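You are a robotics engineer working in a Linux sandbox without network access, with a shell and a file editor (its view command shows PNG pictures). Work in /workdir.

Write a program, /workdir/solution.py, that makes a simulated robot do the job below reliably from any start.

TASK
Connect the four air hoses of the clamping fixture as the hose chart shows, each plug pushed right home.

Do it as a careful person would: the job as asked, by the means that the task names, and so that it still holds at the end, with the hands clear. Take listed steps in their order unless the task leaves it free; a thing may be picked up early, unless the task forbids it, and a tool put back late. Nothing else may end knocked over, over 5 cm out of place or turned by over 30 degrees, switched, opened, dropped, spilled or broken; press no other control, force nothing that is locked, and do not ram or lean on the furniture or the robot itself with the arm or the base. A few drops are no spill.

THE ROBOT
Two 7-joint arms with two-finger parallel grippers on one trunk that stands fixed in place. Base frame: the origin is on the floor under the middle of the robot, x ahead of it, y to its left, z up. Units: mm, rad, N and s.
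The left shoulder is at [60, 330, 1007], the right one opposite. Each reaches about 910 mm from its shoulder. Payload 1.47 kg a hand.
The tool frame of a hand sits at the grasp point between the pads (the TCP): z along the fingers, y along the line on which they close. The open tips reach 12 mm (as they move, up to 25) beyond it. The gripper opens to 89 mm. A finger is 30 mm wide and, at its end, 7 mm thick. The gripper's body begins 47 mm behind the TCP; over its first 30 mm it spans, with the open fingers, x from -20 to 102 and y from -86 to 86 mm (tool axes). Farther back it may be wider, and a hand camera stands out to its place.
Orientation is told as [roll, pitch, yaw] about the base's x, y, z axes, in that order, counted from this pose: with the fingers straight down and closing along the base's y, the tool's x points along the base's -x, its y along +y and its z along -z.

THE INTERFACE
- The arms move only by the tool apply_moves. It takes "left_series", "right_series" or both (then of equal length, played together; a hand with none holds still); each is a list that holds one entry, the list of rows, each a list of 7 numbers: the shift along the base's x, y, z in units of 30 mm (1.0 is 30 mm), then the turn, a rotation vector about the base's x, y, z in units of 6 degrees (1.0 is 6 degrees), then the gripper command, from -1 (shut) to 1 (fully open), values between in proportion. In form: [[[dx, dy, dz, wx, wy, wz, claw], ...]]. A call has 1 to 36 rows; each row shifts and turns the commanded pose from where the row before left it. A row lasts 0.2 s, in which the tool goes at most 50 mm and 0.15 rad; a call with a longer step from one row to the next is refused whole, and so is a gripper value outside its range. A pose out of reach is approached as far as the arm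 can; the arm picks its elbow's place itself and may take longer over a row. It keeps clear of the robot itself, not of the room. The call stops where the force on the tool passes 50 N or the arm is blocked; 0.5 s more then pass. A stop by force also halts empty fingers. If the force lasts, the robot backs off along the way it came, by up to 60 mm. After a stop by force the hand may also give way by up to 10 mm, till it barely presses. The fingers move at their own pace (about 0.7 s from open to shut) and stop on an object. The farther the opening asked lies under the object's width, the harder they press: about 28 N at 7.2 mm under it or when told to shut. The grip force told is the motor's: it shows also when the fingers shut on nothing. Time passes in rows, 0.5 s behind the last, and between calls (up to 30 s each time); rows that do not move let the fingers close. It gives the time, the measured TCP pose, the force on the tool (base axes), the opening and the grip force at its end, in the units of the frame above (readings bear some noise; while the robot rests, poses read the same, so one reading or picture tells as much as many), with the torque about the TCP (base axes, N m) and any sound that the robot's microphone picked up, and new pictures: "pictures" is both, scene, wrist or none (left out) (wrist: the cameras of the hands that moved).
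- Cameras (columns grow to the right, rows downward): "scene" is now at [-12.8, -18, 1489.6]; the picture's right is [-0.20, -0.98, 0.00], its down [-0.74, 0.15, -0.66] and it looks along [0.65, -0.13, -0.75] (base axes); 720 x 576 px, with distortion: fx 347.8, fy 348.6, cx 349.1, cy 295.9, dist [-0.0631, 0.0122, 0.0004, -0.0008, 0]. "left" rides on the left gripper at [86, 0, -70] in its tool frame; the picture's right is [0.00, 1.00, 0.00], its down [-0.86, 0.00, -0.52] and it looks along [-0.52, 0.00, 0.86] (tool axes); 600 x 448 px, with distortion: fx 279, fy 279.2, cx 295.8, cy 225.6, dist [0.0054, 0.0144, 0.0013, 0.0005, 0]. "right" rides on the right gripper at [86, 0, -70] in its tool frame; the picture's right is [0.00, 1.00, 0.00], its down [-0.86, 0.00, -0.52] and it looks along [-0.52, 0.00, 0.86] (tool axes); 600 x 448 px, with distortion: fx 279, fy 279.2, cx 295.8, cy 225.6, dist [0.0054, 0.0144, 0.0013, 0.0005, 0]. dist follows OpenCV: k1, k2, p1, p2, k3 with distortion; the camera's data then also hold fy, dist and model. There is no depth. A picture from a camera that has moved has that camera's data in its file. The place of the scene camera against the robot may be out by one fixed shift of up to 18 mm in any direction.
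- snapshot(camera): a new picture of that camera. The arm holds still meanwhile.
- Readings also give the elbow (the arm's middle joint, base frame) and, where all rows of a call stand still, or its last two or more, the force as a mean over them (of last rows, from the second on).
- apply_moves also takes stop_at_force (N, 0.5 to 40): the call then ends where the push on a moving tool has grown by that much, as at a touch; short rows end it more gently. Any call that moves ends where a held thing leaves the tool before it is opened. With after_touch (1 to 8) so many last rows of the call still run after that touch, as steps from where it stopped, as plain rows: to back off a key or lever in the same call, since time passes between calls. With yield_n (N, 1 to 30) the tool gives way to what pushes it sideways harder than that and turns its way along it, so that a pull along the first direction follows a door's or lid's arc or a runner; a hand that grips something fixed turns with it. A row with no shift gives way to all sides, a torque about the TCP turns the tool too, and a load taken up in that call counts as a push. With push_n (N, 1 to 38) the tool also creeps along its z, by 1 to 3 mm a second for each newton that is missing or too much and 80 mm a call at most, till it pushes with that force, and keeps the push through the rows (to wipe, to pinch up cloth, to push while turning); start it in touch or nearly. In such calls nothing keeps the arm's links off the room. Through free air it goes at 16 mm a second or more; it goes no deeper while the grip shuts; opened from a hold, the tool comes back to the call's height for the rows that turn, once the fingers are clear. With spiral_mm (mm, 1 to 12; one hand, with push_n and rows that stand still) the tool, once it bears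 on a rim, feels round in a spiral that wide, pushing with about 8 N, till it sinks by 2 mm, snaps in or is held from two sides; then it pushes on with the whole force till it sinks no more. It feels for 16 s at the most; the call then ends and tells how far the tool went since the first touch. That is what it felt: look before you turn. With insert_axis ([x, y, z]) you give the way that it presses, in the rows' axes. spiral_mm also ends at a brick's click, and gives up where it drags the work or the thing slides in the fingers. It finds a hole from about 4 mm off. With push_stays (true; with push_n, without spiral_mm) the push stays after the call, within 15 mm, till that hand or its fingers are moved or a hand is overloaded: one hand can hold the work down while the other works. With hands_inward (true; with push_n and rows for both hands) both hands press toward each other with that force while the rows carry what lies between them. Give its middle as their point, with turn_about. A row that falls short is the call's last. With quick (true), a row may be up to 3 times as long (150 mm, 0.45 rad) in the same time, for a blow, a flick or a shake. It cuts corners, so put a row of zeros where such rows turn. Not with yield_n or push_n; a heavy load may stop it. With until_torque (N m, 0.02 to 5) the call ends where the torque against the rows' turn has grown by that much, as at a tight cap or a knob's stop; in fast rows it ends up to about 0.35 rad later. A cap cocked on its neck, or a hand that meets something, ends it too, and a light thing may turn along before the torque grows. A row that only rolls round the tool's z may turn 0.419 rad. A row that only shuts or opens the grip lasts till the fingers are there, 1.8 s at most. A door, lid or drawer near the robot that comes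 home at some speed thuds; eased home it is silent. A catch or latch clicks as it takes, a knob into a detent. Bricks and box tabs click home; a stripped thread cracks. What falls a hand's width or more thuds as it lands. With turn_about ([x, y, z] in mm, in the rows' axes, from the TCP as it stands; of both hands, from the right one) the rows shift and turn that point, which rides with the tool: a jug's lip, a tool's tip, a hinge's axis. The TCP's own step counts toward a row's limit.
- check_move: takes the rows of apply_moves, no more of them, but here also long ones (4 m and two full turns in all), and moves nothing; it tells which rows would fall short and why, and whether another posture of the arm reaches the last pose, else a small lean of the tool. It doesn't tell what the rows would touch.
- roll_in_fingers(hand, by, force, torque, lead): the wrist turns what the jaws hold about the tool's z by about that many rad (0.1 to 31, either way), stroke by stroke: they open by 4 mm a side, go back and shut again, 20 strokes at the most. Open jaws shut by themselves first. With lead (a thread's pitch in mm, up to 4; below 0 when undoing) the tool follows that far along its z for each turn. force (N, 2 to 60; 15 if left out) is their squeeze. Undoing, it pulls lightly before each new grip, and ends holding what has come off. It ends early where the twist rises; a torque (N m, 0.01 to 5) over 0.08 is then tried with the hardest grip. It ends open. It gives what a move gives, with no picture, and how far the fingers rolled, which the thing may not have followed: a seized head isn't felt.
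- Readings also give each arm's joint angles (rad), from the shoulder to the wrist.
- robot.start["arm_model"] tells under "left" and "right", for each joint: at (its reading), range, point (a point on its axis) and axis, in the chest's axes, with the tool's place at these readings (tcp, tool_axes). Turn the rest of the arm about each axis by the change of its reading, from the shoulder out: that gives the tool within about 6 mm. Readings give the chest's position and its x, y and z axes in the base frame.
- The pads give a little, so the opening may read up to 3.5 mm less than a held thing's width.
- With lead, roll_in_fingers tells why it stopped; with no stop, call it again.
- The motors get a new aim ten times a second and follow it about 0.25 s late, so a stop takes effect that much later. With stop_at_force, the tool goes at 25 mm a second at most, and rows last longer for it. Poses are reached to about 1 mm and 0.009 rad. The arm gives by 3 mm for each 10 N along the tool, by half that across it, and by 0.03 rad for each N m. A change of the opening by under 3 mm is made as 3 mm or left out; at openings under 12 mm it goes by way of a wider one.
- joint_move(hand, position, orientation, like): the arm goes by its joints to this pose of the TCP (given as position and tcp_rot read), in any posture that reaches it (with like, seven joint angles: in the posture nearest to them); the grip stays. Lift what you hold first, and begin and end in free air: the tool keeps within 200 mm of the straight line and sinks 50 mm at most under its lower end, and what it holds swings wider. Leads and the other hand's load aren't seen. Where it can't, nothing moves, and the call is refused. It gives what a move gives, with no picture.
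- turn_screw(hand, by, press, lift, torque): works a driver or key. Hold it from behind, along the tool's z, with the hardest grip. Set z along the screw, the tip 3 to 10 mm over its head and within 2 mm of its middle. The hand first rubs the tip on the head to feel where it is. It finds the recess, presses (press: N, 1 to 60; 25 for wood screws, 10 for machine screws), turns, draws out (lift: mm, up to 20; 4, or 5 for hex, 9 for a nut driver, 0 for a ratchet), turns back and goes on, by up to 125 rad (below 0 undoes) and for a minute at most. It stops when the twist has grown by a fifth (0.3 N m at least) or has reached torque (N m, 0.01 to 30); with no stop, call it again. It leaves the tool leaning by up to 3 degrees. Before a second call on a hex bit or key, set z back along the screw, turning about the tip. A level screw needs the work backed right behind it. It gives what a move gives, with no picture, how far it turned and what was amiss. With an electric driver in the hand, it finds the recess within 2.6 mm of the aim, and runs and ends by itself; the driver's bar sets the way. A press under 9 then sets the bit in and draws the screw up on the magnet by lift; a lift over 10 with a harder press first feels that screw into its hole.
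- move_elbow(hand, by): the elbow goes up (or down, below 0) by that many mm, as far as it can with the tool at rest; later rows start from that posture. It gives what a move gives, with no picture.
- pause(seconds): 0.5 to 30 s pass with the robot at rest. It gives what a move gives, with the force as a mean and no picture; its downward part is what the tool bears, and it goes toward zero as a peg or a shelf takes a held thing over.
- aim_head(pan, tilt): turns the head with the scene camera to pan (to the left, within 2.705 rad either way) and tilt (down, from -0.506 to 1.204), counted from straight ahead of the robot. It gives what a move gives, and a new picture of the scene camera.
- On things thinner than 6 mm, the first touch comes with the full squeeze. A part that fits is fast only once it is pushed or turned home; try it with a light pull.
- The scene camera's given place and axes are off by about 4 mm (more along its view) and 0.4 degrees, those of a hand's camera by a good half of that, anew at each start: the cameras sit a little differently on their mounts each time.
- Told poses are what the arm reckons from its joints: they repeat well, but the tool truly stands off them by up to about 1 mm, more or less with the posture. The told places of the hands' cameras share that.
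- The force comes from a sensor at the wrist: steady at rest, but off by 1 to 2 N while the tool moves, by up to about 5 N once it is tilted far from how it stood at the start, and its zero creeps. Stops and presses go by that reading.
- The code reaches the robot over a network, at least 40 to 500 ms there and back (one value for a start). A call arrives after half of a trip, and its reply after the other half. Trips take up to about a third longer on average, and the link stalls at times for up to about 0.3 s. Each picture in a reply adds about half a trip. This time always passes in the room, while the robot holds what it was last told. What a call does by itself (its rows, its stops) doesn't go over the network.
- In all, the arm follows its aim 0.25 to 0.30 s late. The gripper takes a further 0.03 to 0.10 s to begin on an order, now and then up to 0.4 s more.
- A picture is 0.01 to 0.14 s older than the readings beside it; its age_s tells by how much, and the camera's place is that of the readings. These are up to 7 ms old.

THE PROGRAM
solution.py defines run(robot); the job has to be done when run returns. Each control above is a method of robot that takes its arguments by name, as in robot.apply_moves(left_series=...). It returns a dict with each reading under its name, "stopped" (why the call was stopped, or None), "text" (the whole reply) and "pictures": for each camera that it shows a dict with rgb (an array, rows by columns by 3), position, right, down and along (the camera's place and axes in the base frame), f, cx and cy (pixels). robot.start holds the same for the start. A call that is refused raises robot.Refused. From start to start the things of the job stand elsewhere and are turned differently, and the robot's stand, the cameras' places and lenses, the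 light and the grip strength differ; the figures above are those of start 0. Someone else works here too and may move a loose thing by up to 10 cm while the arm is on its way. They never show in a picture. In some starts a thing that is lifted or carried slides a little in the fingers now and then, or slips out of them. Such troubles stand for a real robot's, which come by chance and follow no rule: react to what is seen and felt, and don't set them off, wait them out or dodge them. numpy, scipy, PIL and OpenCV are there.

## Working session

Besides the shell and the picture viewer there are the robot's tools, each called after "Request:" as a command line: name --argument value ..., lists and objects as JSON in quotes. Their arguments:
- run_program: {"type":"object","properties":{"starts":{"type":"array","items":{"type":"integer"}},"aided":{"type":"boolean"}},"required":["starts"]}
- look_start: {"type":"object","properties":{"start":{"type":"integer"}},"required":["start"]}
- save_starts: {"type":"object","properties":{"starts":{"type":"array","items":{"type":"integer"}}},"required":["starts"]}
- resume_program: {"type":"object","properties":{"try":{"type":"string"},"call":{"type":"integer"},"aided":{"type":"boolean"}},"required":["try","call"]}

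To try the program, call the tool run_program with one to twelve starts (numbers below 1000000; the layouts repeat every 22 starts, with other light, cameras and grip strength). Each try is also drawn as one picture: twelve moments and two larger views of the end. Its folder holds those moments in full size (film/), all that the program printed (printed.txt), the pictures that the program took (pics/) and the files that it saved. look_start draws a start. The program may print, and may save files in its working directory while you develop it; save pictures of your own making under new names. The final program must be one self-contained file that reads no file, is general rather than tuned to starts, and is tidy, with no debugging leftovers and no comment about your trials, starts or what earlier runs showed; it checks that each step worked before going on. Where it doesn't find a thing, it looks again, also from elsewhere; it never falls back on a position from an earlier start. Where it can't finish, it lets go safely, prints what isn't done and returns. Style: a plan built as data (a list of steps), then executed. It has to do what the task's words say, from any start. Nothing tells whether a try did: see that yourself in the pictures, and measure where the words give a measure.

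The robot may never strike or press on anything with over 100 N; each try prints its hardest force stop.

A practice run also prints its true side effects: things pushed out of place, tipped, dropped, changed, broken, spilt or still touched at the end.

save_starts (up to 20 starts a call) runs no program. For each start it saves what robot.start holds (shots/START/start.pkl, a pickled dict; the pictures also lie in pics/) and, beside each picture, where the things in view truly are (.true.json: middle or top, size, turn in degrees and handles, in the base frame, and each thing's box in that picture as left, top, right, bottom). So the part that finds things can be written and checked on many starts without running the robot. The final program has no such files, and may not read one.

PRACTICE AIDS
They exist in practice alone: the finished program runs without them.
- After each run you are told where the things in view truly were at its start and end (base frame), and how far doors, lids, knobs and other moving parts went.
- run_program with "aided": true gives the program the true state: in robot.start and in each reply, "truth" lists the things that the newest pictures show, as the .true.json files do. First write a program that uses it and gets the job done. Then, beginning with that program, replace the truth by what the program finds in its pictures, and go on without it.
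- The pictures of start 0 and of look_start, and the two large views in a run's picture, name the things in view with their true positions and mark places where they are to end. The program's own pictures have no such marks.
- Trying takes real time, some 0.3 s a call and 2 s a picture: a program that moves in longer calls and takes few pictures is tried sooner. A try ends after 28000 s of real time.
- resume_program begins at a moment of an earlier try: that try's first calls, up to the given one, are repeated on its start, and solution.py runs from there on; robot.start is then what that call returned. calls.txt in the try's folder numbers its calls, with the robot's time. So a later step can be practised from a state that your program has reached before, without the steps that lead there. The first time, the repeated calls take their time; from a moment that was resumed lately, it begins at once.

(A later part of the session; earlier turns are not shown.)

```bash
cd /workdir && sed -n 260,520p src/m_job.py; cat src/z_run.py; cat dev/wrap.py; cat dev/build.sh; cat dev/sv.py
```

```text
        if plug.other.port:
            allowed &= np.linalg.norm(bodies[0] - plug.hose[-1], axis=1) < HOSE_LENGTH - 60
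        if not allowed.any():
            raise Setback("no room to lay the plug down")
        best = np.where(allowed, worth, -np.inf).argmax()
        say("place", fixture.local(centres[best])[:2], headings[best], fars[best], worth[best])  #DBG
        return replace(plug, centre=centres[best], heading=headings[best])

    def relay(self, plug, port, holds):
        """Pinches a plug and lays it where it has room."""
        laid = self.find_place(plug, port)
        for hold in holds:
            if hand := self.choose_hand(self.pinch_pose(plug, *hold), self.pinch_pose(laid, *hold)):
                break
        else:
            raise Setback("the plug is out of reach")
        say("relay", hand.name, hold)  #DBG
        seen = self.look_closely(hand, plug, plug.heading + hold[1])
        start, end = (hand.facing(self.pinch_pose(p, *hold))[0] for p in (seen, laid))
        hand.set_gap(22)
        self.touch_down(hand, start, slack=7.8)
        hand.set_gap(0)
        say("pinch", hand.gap)  #DBG
        if hand.gap < 13:
            raise Setback("the fingers did not close on the plug")
        self.carry(hand, shifted(start, 35 * UP), shifted(end, 35 * UP))
        hand.move(shifted(end, 1.5 * UP), stride=4, stop_at_force=4)
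        hand.set_gap(hand.gap + 10)
        self.lift_off(hand)

    def rake(self, plug):
        """Draws a hose away from the fixture with the tips of the shut fingers."""
        fixture = self.fixture
        depths, sides, _ = fixture.local(plug.hose).T
        taken = [PORTS[p.port] for p in self.plugs if p.port]
        places = [i for i in range(4, len(depths) - (25 if plug.other.port else 4))
                  if depths[i - 2:i + 3].max() < -28 and all(abs(sides[i] - side) > 40 for side in taken)]
        if not places:
            raise Setback("no room behind the hose for the fingers")
        i = min(places, key=lambda i: HOSE_STEP * i + 10 * max(depths[i - 2:i + 3].max() + 38, 0))
        depth = min(depths[i - 2:i + 3].max() + 12, -26)
        start = low_pose(fixture.over_table(depth, sides[i]), fixture.heading, RAKE_LEAN)
        pull = np.clip(fixture.local(plug.centre)[0] + 108, 40, 110)
        hand = self.choose_hand(start)
        if hand is None:
            raise Setback("the hose is out of reach")
        say("rake", hand.name, i, depths[i], sides[i], pull)  #DBG
        hand.set_gap(0)
        self.touch_down(hand, start, slack=8)
        hand.move(shifted(hand.pose, -pull * fixture.inward), stride=5, stop_at_force=12)
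        hand.move(shifted(hand.pose, 8 * fixture.inward + 15 * UP), stride=6, stop_at_force=12)
        self.lift_off(hand)

    def make_free(self, plug, port):
        """Moves a plug that can't be gripped as it lies; the step then starts anew."""
        if holds := self.find_holds(plug):
            self.relay(plug, port, holds)
            raise Setback("the plug had to be laid free first")
        self.rake(plug)
        raise Setback("the plug had to be drawn from the fixture first")

    def clear_front(self, attempt, port):
        """Gets the plug for a port away from the fixture, before other hoses hang over it."""
        plug = self.plug_for(port)
        if not plug.port and self.near_fixture(plug):
            self.make_free(plug, port)

    def pick(self, hand, plug, port):
        """Grips a plug by its sleeve."""
        seen = self.look_closely(hand, plug, plug.heading)
        if not self.lies_free(seen):
            self.make_free(plug, port)
        hand.set_gap(np.clip(2 * (self.finger_room(seen) - FINGER_TIP - 1), 20, 28))
        self.touch_down(hand, hand.facing(self.grip_pose(seen))[0])
        hand.set_gap(0)
        say("grip", hand.gap)  #DBG
        if not 13 < hand.gap < 18.5:
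            raise Setback("the fingers did not close on the plug")

    # ---- plugging in

    def port_pose(self, port, stand_off):
        """The pose that holds a gripped plug's tip so far in front of a port."""
        fixture = self.fixture
        corner = (fixture.port(port) - (stand_off + PLUG_TIP - GRIP_CORNER) * fixture.inward
                  - PLUG_RADIUS * UP)
        return low_pose(corner, fixture.heading, LEAN)

    def find_mouth(self, picture, port, marks):
        fixture = self.fixture

        def score(x):
            place = fixture.port(port) + x[0] * fixture.inward + x[1] * fixture.left
            return marks.match(picture, place, fixture.heading, 0.5)

        guess = max(product(span(-8, 8, 1), span(-8, 8, 2)), key=score)
        (depth, side), match = climb(score, guess, [1, 1])
        say("mouth", port, depth, side, match)  #DBG
        if match < 0.55:
            raise Setback(f"port {port} is not in view")
        return fixture.port(port) + depth * fixture.inward + side * fixture.left

    def aim(self, hand, colour, port):
        """Looks at plug and port together; gives the pose that sets the tip on the mouth."""
        fixture, picture = self.fixture, hand.look()
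        mouth = self.find_mouth(picture, port, PORT_MARKS)
        corner = hand.position - low_pose(np.zeros(3), *hand.pose[3:5])[:3]
        expected = corner - GRIP_CORNER * fixture.inward + PLUG_RADIUS * UP
        held, match = TableView(picture, fixture).fit_held_plug(colour, expected, fixture.heading)
        slide, side, _ = fixture.axes @ (held - expected)
        note_held(self, hand, held, match, slide, side)  #DBG
        if match < 0.6 or not -7 < slide < 9 or abs(side) > 3:
            raise Setback("the plug has shifted in the fingers")
        shift = mouth - held - PLUG_TIP * fixture.inward
        return shifted(hand.pose, [shift[0], shift[1], 0])

    def press(self, hand, unloaded, origin, deepest):
        """Pushes along the line through origin till the plug snaps home; tells how deep it got.

        The arm gives way under the load, so each stride also steers it back onto that line.
        """
        axes, held = self.fixture.axes, attitude(*hand.pose[3:])
        lead, steer, twist, twisted, force = np.zeros((5, 3))
        wiggle, at_limit = cycle(WIGGLE), 0
        for _ in range(60):
            stride = np.clip(0.6 * (HOME_FORCE + force[0]), 0, 2)
            step = stride * (lead / lead[0] if lead[0] > 3 else np.array([1.0, 0, 0])) + steer
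            before = hand.position
            hand.play([hand.row(step @ axes / 2, twist / 2)] * 2 + [hand.row()] * 2)
            lead, twisted = lead + step - axes @ (hand.position - before), twisted + twist
            force, place = axes @ (hand.force - unloaded), axes @ (hand.position - origin)
            sway = next(wiggle) if -force[0] > WIGGLE_FORCE else (0, 0)
            steer = np.r_[0, np.clip(0.8 * (sway - place[1:]) + 0.2 * force[1:], -3, 3)]
            twist = Rotation.from_matrix(held @ attitude(*hand.pose[3:]).T).as_rotvec(degrees=True)
            note_press(self, place, force, lead, hand)  #DBG
            at_limit += -force[0] > HOME_FORCE - 3
            if (hand.snapped or hand.stopped or place[0] > deepest or at_limit > len(WIGGLE)
                    or (place[0] < PAST_RIM and -force[0] > RIM_FORCE)):
                break
        if not hand.stopped:
            hand.play([hand.row(-lead @ axes / 4, -twisted / 4)] * 4)
        return place[0]

    def insert(self, hand, at_mouth):
        """Feels for the bore, round the aim if the tip meets the rim, and pushes the plug in."""
        inward, left = self.fixture.inward, self.fixture.left

        def depth():
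            return (hand.position - at_mouth[:3]) @ inward

        for side, rise in BORE_SEARCH:
            line = shifted(at_mouth, side * left + rise * UP)
            hand.move(shifted(hand.pose, -max(depth() + 5, 0) * inward), shifted(line, -5 * inward), stride=8)
            hand.go(shifted(line, -4 * inward))
            hand.settle()
            if hand.gap < 13:
                raise Setback("the plug slipped out of the fingers")
            unloaded = hand.force
            hand.move(shifted(line, PLUG_ENTRY * inward), stride=1.2, stop_at_force=8)
            say("enter", side, rise, depth(), hand.force - unloaded, true_tip(self, hand))  #DBG
            reached = depth() if hand.snapped else self.press(hand, unloaded, at_mouth[:3], PLUG_ENTRY + 5)
            if hand.snapped or reached > 6.5:
                return
            if reached > PAST_RIM:
                raise Setback("the plug jams in the mouth of the port")
        raise Setback("the plug does not find the bore")

    def shortfall(self, hand, colour, port):
        """Lets go and looks from above how far the plug stands out of its home place."""
        fixture = self.fixture
        hand.set_gap(28)
        self.lift_off(hand)
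        hand.go(shifted(self.port_pose(port, 70), 50 * UP))
        picture = hand.look()
        home = self.find_mouth(picture, port, LABEL_MARKS) - PLUG_SHOULDER * fixture.inward
        seen = TableView(picture, fixture).fit_plug(colour, home, fixture.heading)
        short, side, _ = fixture.axes @ (home - seen.centre)
        say("short", short, side, seen.match, true_tip(self, hand, port))  #DBG
        if seen.match < 0.6 or abs(side) > 4 or short > 12:
            raise Setback(f"the plug did not stay in port {port}")
        return short, seen

    def push_from_behind(self, hand, plug, short):
        """Presses a plug home by the back of its sleeve, the fingers round the hose."""
        pose = low_pose(plug.point(PLUG_REAR - 34) - 18 * UP, self.fixture.heading, 12)
        hand.set_gap(26)
        hand.go(shifted(pose, 60 * UP))
        if not any(hand.move(pose, stride=5, stop_at_force=10) for _ in range(2)):
            raise Setback("the fingers don't get behind the plug")
        hand.set_gap(7)
        hand.settle()
        self.press(hand, hand.force, hand.position - PAST_RIM * self.fixture.inward, PAST_RIM + short + 13)

    def connect(self, attempt, port):
        """Puts the right plug into a port and sees that it is home."""
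        plug = self.plug_for(port)
        if plug.port and port in self.home:
            return
        self.home.discard(port)
        deepest = self.port_pose(port, -PLUG_ENTRY - 25)
        if plug.port:
            hand = self.choose_hand(deepest)
            if hand is None:
                raise Setback(f"port {port} is out of reach")
            hand.snapped = False
        else:
            hand = self.lies_free(plug) and self.choose_hand(self.grip_pose(plug), deepest)
            if not hand:
                self.make_free(plug, port)
            self.pick(hand, plug, port)
            ready = self.port_pose(port, STAND_OFF)
            ready[2] = hand.position[2] + PORT_HEIGHT - PLUG_RADIUS
            self.carry(hand, shifted(hand.pose, 65 * UP), shifted(ready, 26 * UP), ready)
            hand.snapped = False
            self.insert(hand, self.aim(hand, plug.colour, port))
        self.touched = True
        short, seen = self.shortfall(hand, plug.colour, port)
        if short > (3.0 if hand.snapped else 1.0):
            self.push_from_behind(hand, seen, short)
            short, seen = self.shortfall(hand, plug.colour, port)
            if short > (3.0 if hand.snapped else 2.0):
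                raise Setback(f"the plug in port {port} is not home")
        self.home.add(port)

    def check(self, attempt):
        """Compares the hoses in the ports with the chart."""
        self.touched = True
        seated = {plug.port: plug for plug in self.survey() if plug.port in self.home}

        def done(first, second, colour):
            return all(name in seated and seated[name].colour == colour
                       and (seated[name].other is None or seated[name].other.port == partner)
                       for name, partner in ((first, second), (second, first)))

        self.connected = [line for line in self.chart if done(*line)]
        if self.connected != self.chart:
            raise Setback(f"{len(self.connected)} of {len(self.chart)} hoses are connected")

    def withdraw(self, attempt):
        self.let_go()
        self.park(*self.hands)


# ------------------------------------------------------------------ the plan

ROUNDS = 1


@dataclass(eq=False)
class Step:
    title: str
    action: Callable
    arguments: tuple = ()
    rank: Callable = lambda *arguments: 0
    attempts: int = 4


def preparation(job):
    return [Step("find the fixture and read the chart", job.locate),
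            Step("feel the table", job.feel_table)]


def plan(job):
    """Stages of steps: the valve ends, out of the crowded middle, go first; short loops before long."""
    valves = {port: colour for port, _, colour in job.chart}
    loops = sorted(job.chart, key=lambda line: abs(PORTS[line[0]] - PORTS[line[1]]))
    return [[Step(f"make room for plug {port}", job.clear_front, (port,), job.remoteness) for port in valves],
            [Step(f"{colour} plug into port {port}", job.connect, (port,), job.remoteness, attempts=8)
             for port, colour in valves.items()],
            [Step(f"{colour} plug into port {port}", job.connect, (port,), attempts=8)
             for _, port, colour in loops],
            [Step("check the hoses against the chart", job.check, attempts=2)]]


def carry_out(job, robot, steps):
    """Runs the steps, by rank, and puts off those that keep failing; tells whether all of them worked."""
    failures = {step: 0 for step in steps}
    complete = True
    while failures:
        step = next(iter(failures))
        try:
            step = min(failures, key=lambda s: (failures[s] // 3, s.rank(*s.arguments)))
            step.action(failures[step], *step.arguments)
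            print(f"{step.title}: done")
            del failures[step]
        except (Setback, robot.Refused) as setback:
            print(f"{step.title}: {setback}")
            with suppress(Setback, robot.Refused):
                job.let_go()
            failures[step] += 1
            if failures[step] == step.attempts:
                complete = False
                del failures[step]
    return complete


def run(robot):
    job = Job(robot)
    if all(carry_out(job, robot, [step]) for step in preparation(job)):
        for _ in range(ROUNDS):
            for stage in plan(job):
                carry_out(job, robot, stage)
            if job.connected == job.chart:
                break
    carry_out(job, robot, [Step("take the hands clear", job.withdraw)])
    if job.chart is None:
        print("Not done: no hose is connected.")
    for first, second, colour in job.chart or []:
        if (first, second, colour) not in job.connected:
            print(f"Not done: the {colour} hose from {first} to {second}.")


# ---- development logging only
import pickle as _pk, traceback as _tb, builtins as _bi
np.set_printoptions(suppress=True,precision=1,linewidth=200)
_LOG=open('dbg.txt','w')
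def _f(a): return '%.2f'%a if isinstance(a,float) else str(a)
def say(*a): _LOG.write('  [%d] '%len(ROBOT.log)+' '.join(map(_f,a))+'\n'); _LOG.flush()
def print(*a):
    _LOG.write(' '.join(map(str,a))+'\n'); _LOG.flush()
    if not str(a[0]).endswith('done'): _bi.print(*a)
_N=[0]
def _save(tag,im):
    cv2.imwrite('%03d_%s.png'%(len(ROBOT.log),tag),im)
def _bgr(a): return np.clip(np.nan_to_num(a),0,255).astype(np.uint8)[:,:,::-1].copy()
def note_survey(job,views,plugs):
    f,s=job.fixture,1.8
    g=views[0].plane(4,span(-310,50,s)[::-1],span(-540,540,s)[::-1])
    a,b=[v.picture.sample(v.picture.rgb,g) for v in views]
    w=np.zeros(a.shape[:2],bool); w[:,:a.shape[1]//2]=True
    im=_bgr(np.where(w[...,None],a,b))
    def px(p): q=f.local(p); return (int(round((540-q[1])/s)),int(round((50-q[0])/s)))
    for i,p in enumerate(plugs):
        if p.other is not None and plugs.index(p.other)>i:
            cv2.polylines(im,[np.array([px(q) for q in p.hose])],False,[(0,0,255),(0,130,0),(255,0,255),(0,0,0),(255,255,255)][sum(1 for k,q in enumerate(plugs[:i]) if q.other is not None and plugs.index(q.other)>k)%5],1)
        cv2.arrowedLine(im,px(p.point(-22)),px(p.point(22)),(0,255,0) if p.other else (0,0,255),1,tipLength=.2)
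    cv2.putText(im,str(len(ROBOT.log)),(4,16),0,.5,(0,255,0),1)
    _save('survey',im)
    def nm(p): return (p.port or '(%d,%d,%d)'%(*f.local(p.centre)[:2],p.heading))+':%d'%(p.match*100)
    say('survey',' | '.join('%s %s-%s c%d'%(p.colour[0],nm(p),nm(p.other) if p.other else '?',getattr(p,'cost',-1)) for i,p in enumerate(plugs) if p.other is None or plugs.index(p.other)>i))
    _pk.dump((f.middle,f.heading,[np.median(h.camera_errors,axis=0) for h in job.hands]),open('fixture.pkl','wb'))
def _true(p):
    T=[t for t in ROBOT.truth or [] if 'plug' in t['name']]
    return min(T,key=lambda t:np.linalg.norm(np.array(t['centre'])-p)) if T else None
def note_pick(job,plug,seen,room):
    t=_true(seen.centre); R=np.array([ahead(seen.heading),ahead(seen.heading+90),UP])
    say('hover',job.fixture.local(seen.centre)[:2],seen.heading,'m',seen.match,'vs survey',R@(seen.centre-plug.centre),'room',room,*(('true-seen',R@(t['centre']-seen.centre),t['tilt']) if t else ()))
def note_held(job,hand,held,match,slide,side):
    t=_true(held)
    say('held',hand.name,'slide',slide,'side',side,'m',match,'gap',hand.gap,*(('true-seen',t['centre']-held,'z',t['centre'][2],t['tilt']) if t else ()))
def true_tip(job,hand,port=None):
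    t=_true(job.fixture.port(port) if port else hand.position+[20,0,-20])
    return (t['centre'],t['tilt']) if t else ''
def note_press(job,reached,force,lead,hand):
    say('     press',reached,force,lead,true_tip(job,hand),'SNAP' if hand.snapped else '',hand.stopped or '')
class _Proxy:
    def __init__(s, r):
        s._r=r; s.start=r.start; s.Refused=r.Refused; s.log=[]; s.truth=r.start.get('truth')
    def __getattr__(s, name):
        f=getattr(s._r,name)
        def call(**kw):
            rep=f(**kw)
            if rep.get('truth'): s.truth=rep['truth']
            s.log.append((name,kw,{k:v for k,v in rep.items() if k not in('pictures','text')}))
            if rep.get('heard') and 'snap' not in str(rep['heard']): say('HEARD',rep['heard'])
            if rep.get('stopped') and 'stop_at_force' not in kw: say('STOPPED',rep['stopped'])
            return rep
        return call
_run=run
def run(robot):
    global ROBOT
    ROBOT=p=_Proxy(robot)
    try: _run(p)
    except Exception: print(_tb.format_exc())
    finally: _pk.dump(p.log,open('log.pkl','wb'))
#!/bin/bash
# usage: build.sh [experiment.py]
cd /workdir
cat src/[a-y]_*.py ${1:-src/z_run.py} dev/wrap.py > solution.py
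python3 -m py_compile solution.py
import sys,cv2,numpy as np,glob
D=sys.argv[1]; ks=sys.argv[2:]
fs=['runs/%s/%03d_survey.png'%(D,int(k)) for k in ks] if ks else sorted(glob.glob('runs/%s/*_survey.png'%D))
ims=[cv2.imread(f)[8:190] for f in fs]
while len(ims)%2: ims.append(ims[0]*0)
for f,im in zip(fs,ims): cv2.putText(im,f.split('/')[-1][:3],(4,30),0,.5,(0,255,0),1)
cv2.imwrite('tmp/m.png',cv2.resize(np.vstack([np.hstack(ims[i:i+2]) for i in range(0,len(ims),2)]),None,fx=1.25,fy=1.25,interpolation=cv2.INTER_CUBIC))
```

Request:
run_program --starts '[23,25,28,32]' --aided true

```text
start 23: the program ran to its end; ended at 631 s after 337 calls; force stops 0; side effects: none; picture: runs/029_start23/film.png
truly, at the start (base frame, mm): blue air hose middle [463.0, 44.0, 743.0]; blue hose plug middle [443.0, 264.0, 748.0], turned 4.0 degrees; blue hose plug middle [490.0, -174.0, 748.0], turned 6.0 degrees; yellow air hose middle [481.0, 194.0, 743.0]; yellow hose plug middle [461.0, 413.0, 748.0], turned 4.0 degrees; yellow hose plug middle [493.0, -26.0, 748.0], turned 3.0 degrees; blue air hose middle [483.0, -278.0, 743.0]; blue hose plug middle [451.0, -60.0, 748.0], turned -171.0 degrees; blue hose plug middle [516.0, -495.0, 748.0], turned 8.0 degrees; yellow air hose middle [549.0, -244.0, 743.0]; yellow hose plug middle [546.0, -24.0, 748.0], turned 1.0 degrees; yellow hose plug middle [552.0, -464.0, 748.0], turned -179.0 degrees
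truly, at the end (base frame, mm): blue air hose middle [512.0, 87.0, 765.0]; blue hose plug middle [625.0, 145.0, 787.0], turned -87.0 degrees; blue hose plug middle [625.0, 46.0, 787.0], turned 92.0 degrees; yellow air hose middle [526.0, 117.0, 765.0]; yellow hose plug middle [625.0, 242.0, 787.0], turned -96.0 degrees; yellow hose plug middle [625.0, 2.0, 787.0], turned 141.0 degrees; blue air hose middle [514.0, -120.0, 766.0]; blue hose plug middle [625.0, -42.0, 787.0], turned 89.0 degrees; blue hose plug middle [625.0, -185.0, 787.0], turned -87.0 degrees; yellow air hose middle [518.0, -189.0, 764.0]; yellow hose plug middle [625.0, -86.0, 787.0], turned -90.0 degrees; yellow hose plug middle [625.0, -282.0, 786.0], turned -98.0 degrees
blue plug into port 1: the plug had to be laid free first
blue plug into port B: the plug had to be laid free first

start 25: the program ran to its end; ended at 937 s after 474 calls; force stops 0; side effects: none; picture: runs/029_start25/film.png
truly, at the start (base frame, mm): blue air hose middle [544.0, 81.0, 746.0]; blue hose plug middle [566.0, 293.0, 748.0], turned -166.0 degrees; blue hose plug middle [568.0, -120.0, 748.0], turned 23.0 degrees; yellow air hose middle [579.0, 193.0, 745.0]; yellow hose plug middle [597.0, 412.0, 748.0], turned 172.0 degrees; yellow hose plug middle [584.0, -25.0, 748.0], turned 6.0 degrees; blue air hose middle [518.0, -28.0, 745.0]; blue hose plug middle [486.0, 186.0, 748.0], turned 15.0 degrees; blue hose plug middle [519.0, -248.0, 748.0], turned 179.0 degrees; yellow air hose middle [614.0, -55.0, 743.0]; yellow hose plug middle [645.0, 162.0, 748.0], turned -8.0 degrees; yellow hose plug middle [584.0, -273.0, 748.0], turned 173.0 degrees
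truly, at the end (base frame, mm): blue air hose middle [567.0, -44.0, 768.0]; blue hose plug middle [425.0, -73.0, 748.0], turned 53.0 degrees; blue hose plug middle [675.0, 96.0, 787.0], turned -90.0 degrees; yellow air hose middle [599.0, -90.0, 773.0]; yellow hose plug middle [675.0, -231.0, 787.0], turned -91.0 degrees; yellow hose plug middle [674.0, 52.0, 786.0], turned 101.0 degrees; blue air hose middle [565.0, -66.0, 761.0]; blue hose plug middle [675.0, 8.0, 787.0], turned -88.0 degrees; blue hose plug middle [675.0, -135.0, 787.0], turned -94.0 degrees; yellow air hose middle [616.0, 126.0, 774.0]; yellow hose plug middle [675.0, -36.0, 787.0], turned -102.0 degrees; yellow hose plug middle [674.0, 292.0, 787.0], turned 90.0 degrees
make room for plug 4: the plug had to be drawn from the fixture first
blue plug into port 1: the plug had to be laid free first
blue plug into port B: the fingers came down on something
blue plug into port B: the fingers came down on something
blue plug into port B: the fingers came down on something
yellow plug into port D: the plug had to be laid free first
yellow plug into port D: the plug had to be laid free first
yellow plug into port A: the plug had to be laid free first
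blue plug into port B: the plug had to be laid free first
blue plug into port B: the fingers came down on something
blue plug into port B: the fingers came down on something
blue plug into port B: the fingers came down on something
blue plug into port B: the fingers came down on something
check the hoses against the chart: 1 of 4 hoses are connected
check the hoses against the chart: 1 of 4 hoses are connected
Not done: the blue hose from 1 to B.
Not done: the yellow hose from 2 to A.
Not done: the yellow hose from 4 to D.

start 28: the program ran to its end; ended at 655 s after 317 calls; force stops 0; side effects: none; picture: runs/029_start28/film.png
truly, at the start (base frame, mm): blue air hose middle [589.0, 212.0, 743.0]; blue hose plug middle [597.0, 432.0, 748.0], turned 178.0 degrees; blue hose plug middle [582.0, -8.0, 748.0], turned -2.0 degrees; yellow air hose middle [404.0, 68.0, 743.0]; yellow hose plug middle [404.0, 288.0, 748.0], turned 0.0 degrees; yellow hose plug middle [403.0, -152.0, 748.0], turned -179.0 degrees; blue air hose middle [459.0, -211.0, 743.0]; blue hose plug middle [404.0, 2.0, 748.0], turned -165.0 degrees; blue hose plug middle [515.0, -424.0, 748.0], turned 15.0 degrees; yellow air hose middle [502.0, -37.0, 743.0]; yellow hose plug middle [451.0, 177.0, 748.0], turned 13.0 degrees; yellow hose plug middle [551.0, -251.0, 748.0], turned -166.0 degrees
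truly, at the end (base frame, mm): blue air hose middle [512.0, 138.0, 764.0]; blue hose plug middle [625.0, 195.0, 787.0], turned -87.0 degrees; blue hose plug middle [625.0, 96.0, 787.0], turned -96.0 degrees; yellow air hose middle [524.0, 166.0, 773.0]; yellow hose plug middle [625.0, 292.0, 788.0], turned -100.0 degrees; yellow hose plug middle [625.0, 52.0, 787.0], turned 91.0 degrees; blue air hose middle [514.0, -72.0, 765.0]; blue hose plug middle [625.0, 8.0, 787.0], turned -89.0 degrees; blue hose plug middle [625.0, -135.0, 786.0], turned -97.0 degrees; yellow air hose middle [518.0, -139.0, 763.0]; yellow hose plug middle [625.0, -36.0, 787.0], turned -78.0 degrees; yellow hose plug middle [625.0, -232.0, 786.0], turned -100.0 degrees
make room for plug 1: the plug had to be drawn from the fixture first

start 32: the program ran to its end; ended at 787 s after 408 calls; force stops 0; side effects: none; picture: runs/029_start32/film.png
truly, at the start (base frame, mm): blue air hose middle [488.0, -79.0, 743.0]; blue hose plug middle [421.0, 131.0, 748.0], turned -162.0 degrees; blue hose plug middle [555.0, -288.0, 748.0], turned 18.0 degrees; yellow air hose middle [559.0, -37.0, 744.0]; yellow hose plug middle [511.0, 178.0, 748.0], turned 11.0 degrees; yellow hose plug middle [613.0, -250.0, 748.0], turned -157.0 degrees; blue air hose middle [467.0, -190.0, 743.0]; blue hose plug middle [439.0, 28.0, 748.0], turned -172.0 degrees; blue hose plug middle [496.0, -408.0, 748.0], turned 7.0 degrees; yellow air hose middle [597.0, -230.0, 743.0]; yellow hose plug middle [588.0, -11.0, 748.0], turned 2.0 degrees; yellow hose plug middle [605.0, -450.0, 748.0], turned -178.0 degrees
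truly, at the end (base frame, mm): blue air hose middle [531.0, -46.0, 765.0]; blue hose plug middle [625.0, 45.0, 787.0], turned -87.0 degrees; blue hose plug middle [624.0, -54.0, 787.0], turned 94.0 degrees; yellow air hose middle [527.0, 14.0, 764.0]; yellow hose plug middle [625.0, 142.0, 787.0], turned -91.0 degrees; yellow hose plug middle [625.0, -98.0, 787.0], turned 91.0 degrees; blue air hose middle [514.0, -222.0, 765.0]; blue hose plug middle [624.0, -142.0, 787.0], turned -88.0 degrees; blue hose plug middle [625.0, -285.0, 787.0], turned -91.0 degrees; yellow air hose middle [552.0, -233.0, 772.0]; yellow hose plug middle [625.0, -186.0, 787.0], turned -89.0 degrees; yellow hose plug middle [625.0, -382.0, 787.0], turned -90.0 degrees
make room for plug 2: the plug had to be drawn from the fixture first
make room for plug 4: the plug had to be drawn from the fixture first
yellow plug into port 2: the plug had to be drawn from the fixture first
yellow plug into port 2: the plug had to be laid free first
blue plug into port 1: the plug had to be laid free first
blue plug into port 3: the plug had to be laid free first
yellow plug into port D: the plug had to be laid free first
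```

```bash
cd /workdir; grep -v "press " runs/029_start25/dbg.txt | cut -c1-230; python3 dev/sv.py 029_start25
```

```text
  [2] cam left [ 0.4 -0.3 -3.3] 1.00
  [3] cam right [ 3.7 -1.3 -4.2] 1.00
  [3] chart (np.float64(994.6860818934019), np.float64(140.0), np.float64(907.7991411247683), np.float64(-2.0)) [(array([1003.9,  139. ,  908.4,   -0.7]), np.int64(8), np.float32(0.12823804)), (array([1002.5,  142.5,  908.3,   -0.
  [3] Fixture(middle=array([682.7,  30.7, 785.8]), heading=np.float64(0.0736469953080914)) [('1', 'B', 'blue'), ('2', 'A', 'yellow'), ('3', 'C', 'blue'), ('4', 'D', 'yellow')]
find the fixture and read the chart: done
  [11] touch 0.49
  [12] table 739.09
feel the table: done
  [15] cam left [-0.3  0.6 -3.4] 1.00
  [16] cam right [ 3.6 -0.5 -4.2] 1.00
  [16] survey b (-114,-149,-58):95-(-116,262,92):97 c5 | b (-164,-275,-91):97-(-197,156,105):97 c2 | y (-84,382,82):93-(-98,-55,-84):91 c8 | y (-99,-300,-97):94-(-39,133,82):87 c4
  [18] rake left 4 -46.74 91.33 68.54
  [22] touch -0.04
make room for plug 4: the plug had to be drawn from the fixture first
  [28] cam left [-0.3  0.7 -3.4] 1.00
  [29] cam right [ 3.9 -0.5 -4.1] 1.00
  [29] survey b (-115,-151,-60):96-(-116,264,90):97 c5 | b (-163,-276,-91):97-(-197,155,105):98 c2 | y (-86,381,82):90-(-100,-53,-84):89 c9 | y (-99,-303,-99):94-(-103,134,89):87 c5
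make room for plug 2: done
make room for plug 1: done
make room for plug 4: done
make room for plug 3: done
  [33] cam left [ 0.2  0.8 -3. ] 0.87
  [33] hover [-100.9  -52.1] -84.09 m 0.86 vs survey [-1.8  0.2  0. ] room 17.70 true-seen [ 2.5 -0.1  0.9] 90
  [37] touch 0.90
  [39] grip 15.60
  [41] mouth 2 -0.13 -0.31 0.91
  [41] held left slide 3.47 side 0.26 m 0.92 gap 16.00 true-seen [-0.9 -0.6 -1.1] z 787.00 90
  [45] enter 0 0 5.80 [-0.4 -0.4 -1.6] ([665.0, 52.0, 786.0], 92)
  [59] mouth 2 -0.36 -0.28 0.89
  [59] short 0.42 0.09 0.90 ([674.0, 52.0, 788.0], 88)
yellow plug into port 2: done
  [61] cam left [-0.5  0.6 -3.5] 1.00
  [62] cam right [ 3.5 -0.1 -4.4] 1.00
  [62] survey b (-117,268,80):97-(-119,-157,-66):96 c5 | b (-197,156,104):97-(-163,-276,-91):98 c2 | y (-88,374,78):91-2:88 c9 | y (-99,-303,-99):93-(-104,134,90):88 c5
  [66] cam left [-0.5 -0.2 -3.7] 0.93
  [66] hover [-102.4  132.7] 89.24 m 0.90 vs survey [-1.9 -1.8  0. ] room 24.99 true-seen [0.7 1.2 0.9] 90
  [70] touch 0.90
  [72] grip 16.00
  [74] mouth 4 -0.30 -0.31 0.90
  [74] held left slide 0.03 side 0.42 m 0.79 gap 16.00 true-seen [-0.8  0.4  0.9] z 788.00 91
  [78] enter 0 0 5.93 [ 0.2 -0.9 -0.7] ([666.0, -36.0, 786.0], 91)
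  [94] mouth 4 -0.69 -0.75 0.86
  [94] short 0.19 0.40 0.86 ([675.0, -36.0, 787.0], 88)
yellow plug into port 4: done
  [97] cam right [ 3.6 -0.2 -4.4] 1.00
  [97] survey b (-120,-158,-67):96-(-119,265,86):96 c5 | b (-197,156,104):97-(-163,-276,-90):97 c2 | y 4:91-(-94,316,76):93 c13 | y 2:86-(-92,-303,-92):95 c7
  [97] place [-225.2 -158. ] -97.22 105.00 20.35
  [99] relay right (-7, 0)
  [101] hover [-121.7 -158.2] -67.08 m 0.98 vs survey [-0.5 -1.5  0. ] room 17.58 true-seen [2.  1.2 0.9] 89
  [105] touch 5.61
  [107] pinch 15.60
blue plug into port 1: the plug had to be laid free first
  [114] survey b (-226,-158,-104):97-(-120,262,85):97 c5 | b (-198,157,102):97-(-164,-276,-91):98 c2 | y (-94,312,75):93-4:91 c12 | y 2:86-(-90,-304,-89):94 c7
  [118] hover [-196.4  157.8] 102.36 m 0.98 vs survey [-0.4 -1.8  0. ] room 64.42 true-seen [-0.   1.1  0.9] 90
  [122] touch 0.80
  [124] grip 15.60
  [126] mouth 3 -0.35 -0.27 0.91
  [126] held left slide 0.84 side 0.43 m 0.92 gap 15.60 true-seen [-0.4  0.  -1.1] z 787.00 90
  [130] enter 0 0 4.81 [-0.6 -0.3 -0.5] ([665.0, 8.0, 787.0], 91)
  [151] mouth 3 -0.10 -0.16 0.91
  [151] short -0.22 -0.04 0.98 ([675.0, 8.0, 788.0], 88)
blue plug into port 3: done
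  [154] survey b (-226,-159,-105):97-(-120,262,85):97 c5 | b 3:95-(-157,-341,-66):97 c3 | y (-94,312,75):93-4:90 c15 | y 2:86-(-90,-304,-88):93 c9
  [158] hover [-228.4 -159.3] -105.05 m 0.99 vs survey [ 0.5 -1.9  0. ] room 36.28 true-seen [0.8 1.8 0.9] 90
  [162] touch 0.60
  [164] grip 16.00
  [166] mouth 1 -1.29 0.28 0.90
  [166] held right slide 0.95 side -0.15 m 0.96 gap 16.00 true-seen [ 0.7 -0.5 -1.3] z 786.00 89
  [170] enter 0 0 3.72 [-0.2  0.2 -0.2] ([663.0, 97.0, 786.0], 91)
  [188] mouth 1 -1.14 0.62 0.89
  [188] short -0.30 0.06 0.98 ([675.0, 96.0, 787.0], 90)
blue plug into port 1: done
  [191] survey b 1:96-(-118,292,86):97 c12 | b 3:95-(-157,-341,-66):97 c3 | y 4:90-(-95,305,68):91 c17 | y (-90,-303,-88):94-2:87 c8
  [191] place [-146.7  302.5] 86.56 30.00 26.70
  [193] relay left (16, 0)
  [195] hover [-117.9  292.2] 87.12 m 0.98 vs survey [ 0.1 -0.6  0. ] room 1.00 true-seen [0.2 0.4 0.9] 87
  [199] touch 16.21
  [200] touch 16.41
blue plug into port B: the fingers came down on something
  [205] survey b (-118,293,82):97-1:96 c12 | b (-157,-341,-66):98-3:95 c3 | y 4:91-(-94,304,63):92 c16 | y 2:87-(-90,-303,-88):94 c9
  [205] place [-146.2  304.1] 82.22 30.00 26.45
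  [207] relay left (16, 0)
  [209] hover [-117.4  294. ] 83.06 m 0.98 vs survey [ 0.3 -0.6  0. ] room 1.00 true-seen [-0.7  0.8  0.9] 87
  [213] touch 16.11
  [214] touch 16.01
blue plug into port B: the fingers came down on something
  [219] survey b (-117,294,81):97-1:96 c12 | b (-156,-342,-66):98-3:95 c3 | y (-93,304,62):92-4:92 c16 | y (-90,-304,-88):94-2:87 c8
  [219] place [-146.   304.5] 81.43 30.00 26.44
  [221] relay left (16, 0)
  [223] hover [-117.7  294.4] 81.85 m 0.98 vs survey [ 0.2 -0.1  0. ] room 1.68 true-seen [ 0.1 -0.4  0.9] 88
  [227] touch 16.11
  [228] touch 16.01
blue plug into port B: the fingers came down on something
  [233] survey b (-117,294,81):97-1:96 c12 | b 3:95-(-156,-341,-66):97 c3 | y (-92,303,61):92-4:91 c16 | y 2:87-(-90,-303,-89):94 c9
  [237] hover [-157.7 -342.7] -66.70 m 0.98 vs survey [ 0.7 -1.2  0. ] room 60.27 true-seen [1.4 1.2 0.9] 90
  [241] touch 0.80
  [243] grip 15.60
  [245] mouth C -1.11 1.47 0.85
  [245] held right slide 1.37 side -0.22 m 0.92 gap 15.60 true-seen [ 0.5 -0.9 -1.2] z 786.00 90
  [249] enter 0 0 3.56 [-0.4 -0.1  0.2] ([663.0, -135.0, 787.0], 91)
  [266] mouth C -1.25 1.62 0.85
  [266] short -0.35 0.32 0.98 ([675.0, -135.0, 787.0], 89)
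blue plug into port C: done
  [269] survey b 3:95-C:98 c4 | b (-117,294,80):97-1:96 c12 | y 4:90-(-92,303,61):92 c17 | y 2:87-(-90,-304,-88):93 c9
  [269] place [-200.3  214. ] 91.08 140.00 -16.84
  [271] relay left (16, 0)
  [273] hover [-93.1 303.2] 60.76 m 0.93 vs survey [-0.7 -0.2  0. ] room -2.70 true-seen [0.1 0.3 0.9] 90
  [277] touch 1.11
  [279] pinch 15.60
yellow plug into port D: the plug had to be laid free first
  [286] survey b 3:95-C:97 c4 | b (-226,210,73):97-1:96 c8 | y 4:90-(-203,218,60):84 c20 | y 2:87-(-90,-304,-87):93 c9
  [286] place [-133.2   96.9] 0.35 140.00 4.39
  [288] relay left (16, 0)
  [290] hover [-201.5  217.9] 59.27 m 0.92 vs survey [ 0.5 -1.5  0. ] room -0.00 true-seen [-0.8  0.6  0.9] 90
  [294] touch 1.01
  [296] pinch 15.60
yellow plug into port D: the plug had to be laid free first
  [303] survey b 1:96-(-184,-67,-167):63 c38 | b 3:95-C:98 c3 | y 4:90-(-145,129,12):86 c17 | y 2:87-(-89,-305,-87):95 c9
  [307] hover [-145.5  130.2] 12.28 m 0.95 vs survey [0.4 0.7 0. ] room 99.00 true-seen [ 0.8 -1.   0.9] 90
  [311] touch -0.30
  [313] grip 15.60
  [316] mouth D -1.75 0.59 0.80
  [316] held right slide 0.75 side -0.02 m 0.91 gap 15.60 true-seen [-0.2 -0.3  0.4] z 787.00 91
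  [320] enter 0 0 4.51 [-0.6 -0.2  0.3] ([664.0, -231.0, 786.0], 91)
  [339] mouth D -1.68 0.49 0.84
  [339] short -0.54 -0.03 0.90 ([675.0, -231.0, 787.0], 90)
yellow plug into port D: done
  [342] survey b 1:93-(-127,-183,-27):66 c15 | b 3:95-C:98 c7 | y 4:90-D:91 c15 | y 2:87-(-87,-303,-85):94 c11
  [346] place [-117.4 -304. ] -85.84 30.00 -7.03
  [348] relay right (-7, 0)
  [350] hover [ -88.1 -303.6] -85.43 m 0.87 vs survey [-0.5 -0.7  0. ] room 99.00 true-seen [2.1 0.8 0.9] 90
  [354] touch 0.11
  [356] pinch 16.00
yellow plug into port A: the plug had to be laid free first
  [363] survey b C:98-3:95 c7 | b (-126,-183,-26):69-1:93 c14 | y D:90-(-52,-53,-75):65 c18 | y (-116,-305,-85):96-2:87 c10 | y 4:90-? c-1
  [367] hover [-115.9 -305.6] -85.38 m 0.94 vs survey [-0.   0.7  0. ] room 99.00 true-seen [ 1.  -0.3  0.9] 91
  [371] touch 1.00
  [373] grip 15.60
  [376] mouth A 0.18 -0.16 0.86
  [376] held left slide 2.80 side 0.01 m 0.92 gap 15.60 true-seen [-1.3 -0.9 -1.9] z 786.00 90
  [380] enter 0 0 3.80 [0.1 0.6 0.5] ([663.0, 292.0, 787.0], 90)
  [394] mouth A 0.44 -0.27 0.88
  [394] short 0.32 -0.72 0.88 ([674.0, 292.0, 787.0], 90)
yellow plug into port A: done
  [397] survey b 1:95-(-216,-56,112):93 c11 | b 3:95-C:98 c7 | y A:89-4:90 c14 | y D:92-2:88 c10
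  [397] place [-221.5  -27.2] 82.96 30.00 24.85
  [399] relay right (-7, 180)
  [401] hover [-218.   -55.9] 112.46 m 0.98 vs survey [1.4 1.2 0. ] room 16.22 true-seen [-1.  -1.   0.9] 90
  [405] touch 0.41
  [407] pinch 15.60
blue plug into port B: the plug had to be laid free first
  [412] HEARD thud
  [414] survey b C:98-3:95 c7 | b 1:95-(-132,-165,-52):71 c14 | y 4:88-A:88 c15 | y D:91-2:87 c10
  [414] place [-202.8 -191.5] -82.43 75.00 12.34
  [416] relay right (2, 0)
  [418] hover [-127.8 -168.1] -47.73 m 0.69 vs survey [4.6 1.8 0. ] room 9.49 true-seen [78.8 90.5 39.9] 91
  [422] touch 21.71
  [423] touch 19.31
blue plug into port B: the fingers came down on something
  [428] survey b C:98-3:95 c7 | b (-139,-165,-58):69-1:95 c15 | y 4:90-A:88 c14 | y 2:88-D:92 c8
  [428] place [-210.4 -191.2] -88.77 75.00 12.77
  [430] relay right (2, 0)
  [432] hover [-134.8 -168. ] -53.21 m 0.66 vs survey [4.9 2.7 0. ] room 10.17 true-seen [ 74.1 103.   39.9] 91
  [436] touch 14.01
  [437] touch 12.91
blue plug into port B: the fingers came down on something
  [442] survey b C:98-3:95 c7 | b (-148,-161,-65):69-1:95 c15 | y A:88-4:89 c13 | y D:92-2:88 c9
  [442] place [-219.  -187.3] -95.59 75.00 13.39
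  [444] relay right (2, 0)
  [446] hover [-148.3 -162.3] -65.01 m 0.64 vs survey [ 0.6 -0.1  0. ] room 11.25 true-seen [-106.1  -67.1    0.9] 90
  [450] touch 10.11
  [451] touch 9.71
blue plug into port B: the fingers came down on something
  [456] survey b 3:95-C:98 c7 | b (-148,-163,-65):69-1:96 c15 | y A:88-4:89 c13 | y D:92-2:88 c9
  [456] place [-219.  -188.6] -95.70 75.00 12.15
  [458] relay right (10, 0)
  [460] hover [-148.8 -163. ] -65.36 m 0.64 vs survey [-0.1 -0.3  0. ] room 11.20 true-seen [-102.4  -70.9    0.9] 90
  [464] touch 10.01
  [465] touch 9.31
blue plug into port B: the fingers came down on something
  [470] survey b C:98-3:95 c7 | b (-148,-163,-65):69-1:96 c15 | y A:88-4:90 c13 | y D:91-2:88 c9
check the hoses against the chart: 1 of 4 hoses are connected
  [473] survey b C:97-3:95 c8 | b (-148,-163,-66):68-1:96 c15 | y A:88-4:90 c13 | y 2:87-D:92 c10
check the hoses against the chart: 1 of 4 hoses are connected
take the hands clear: done
Not done: the blue hose from 1 to B.
Not done: the yellow hose from 2 to A.
Not done: the yellow hose from 4 to D.
```

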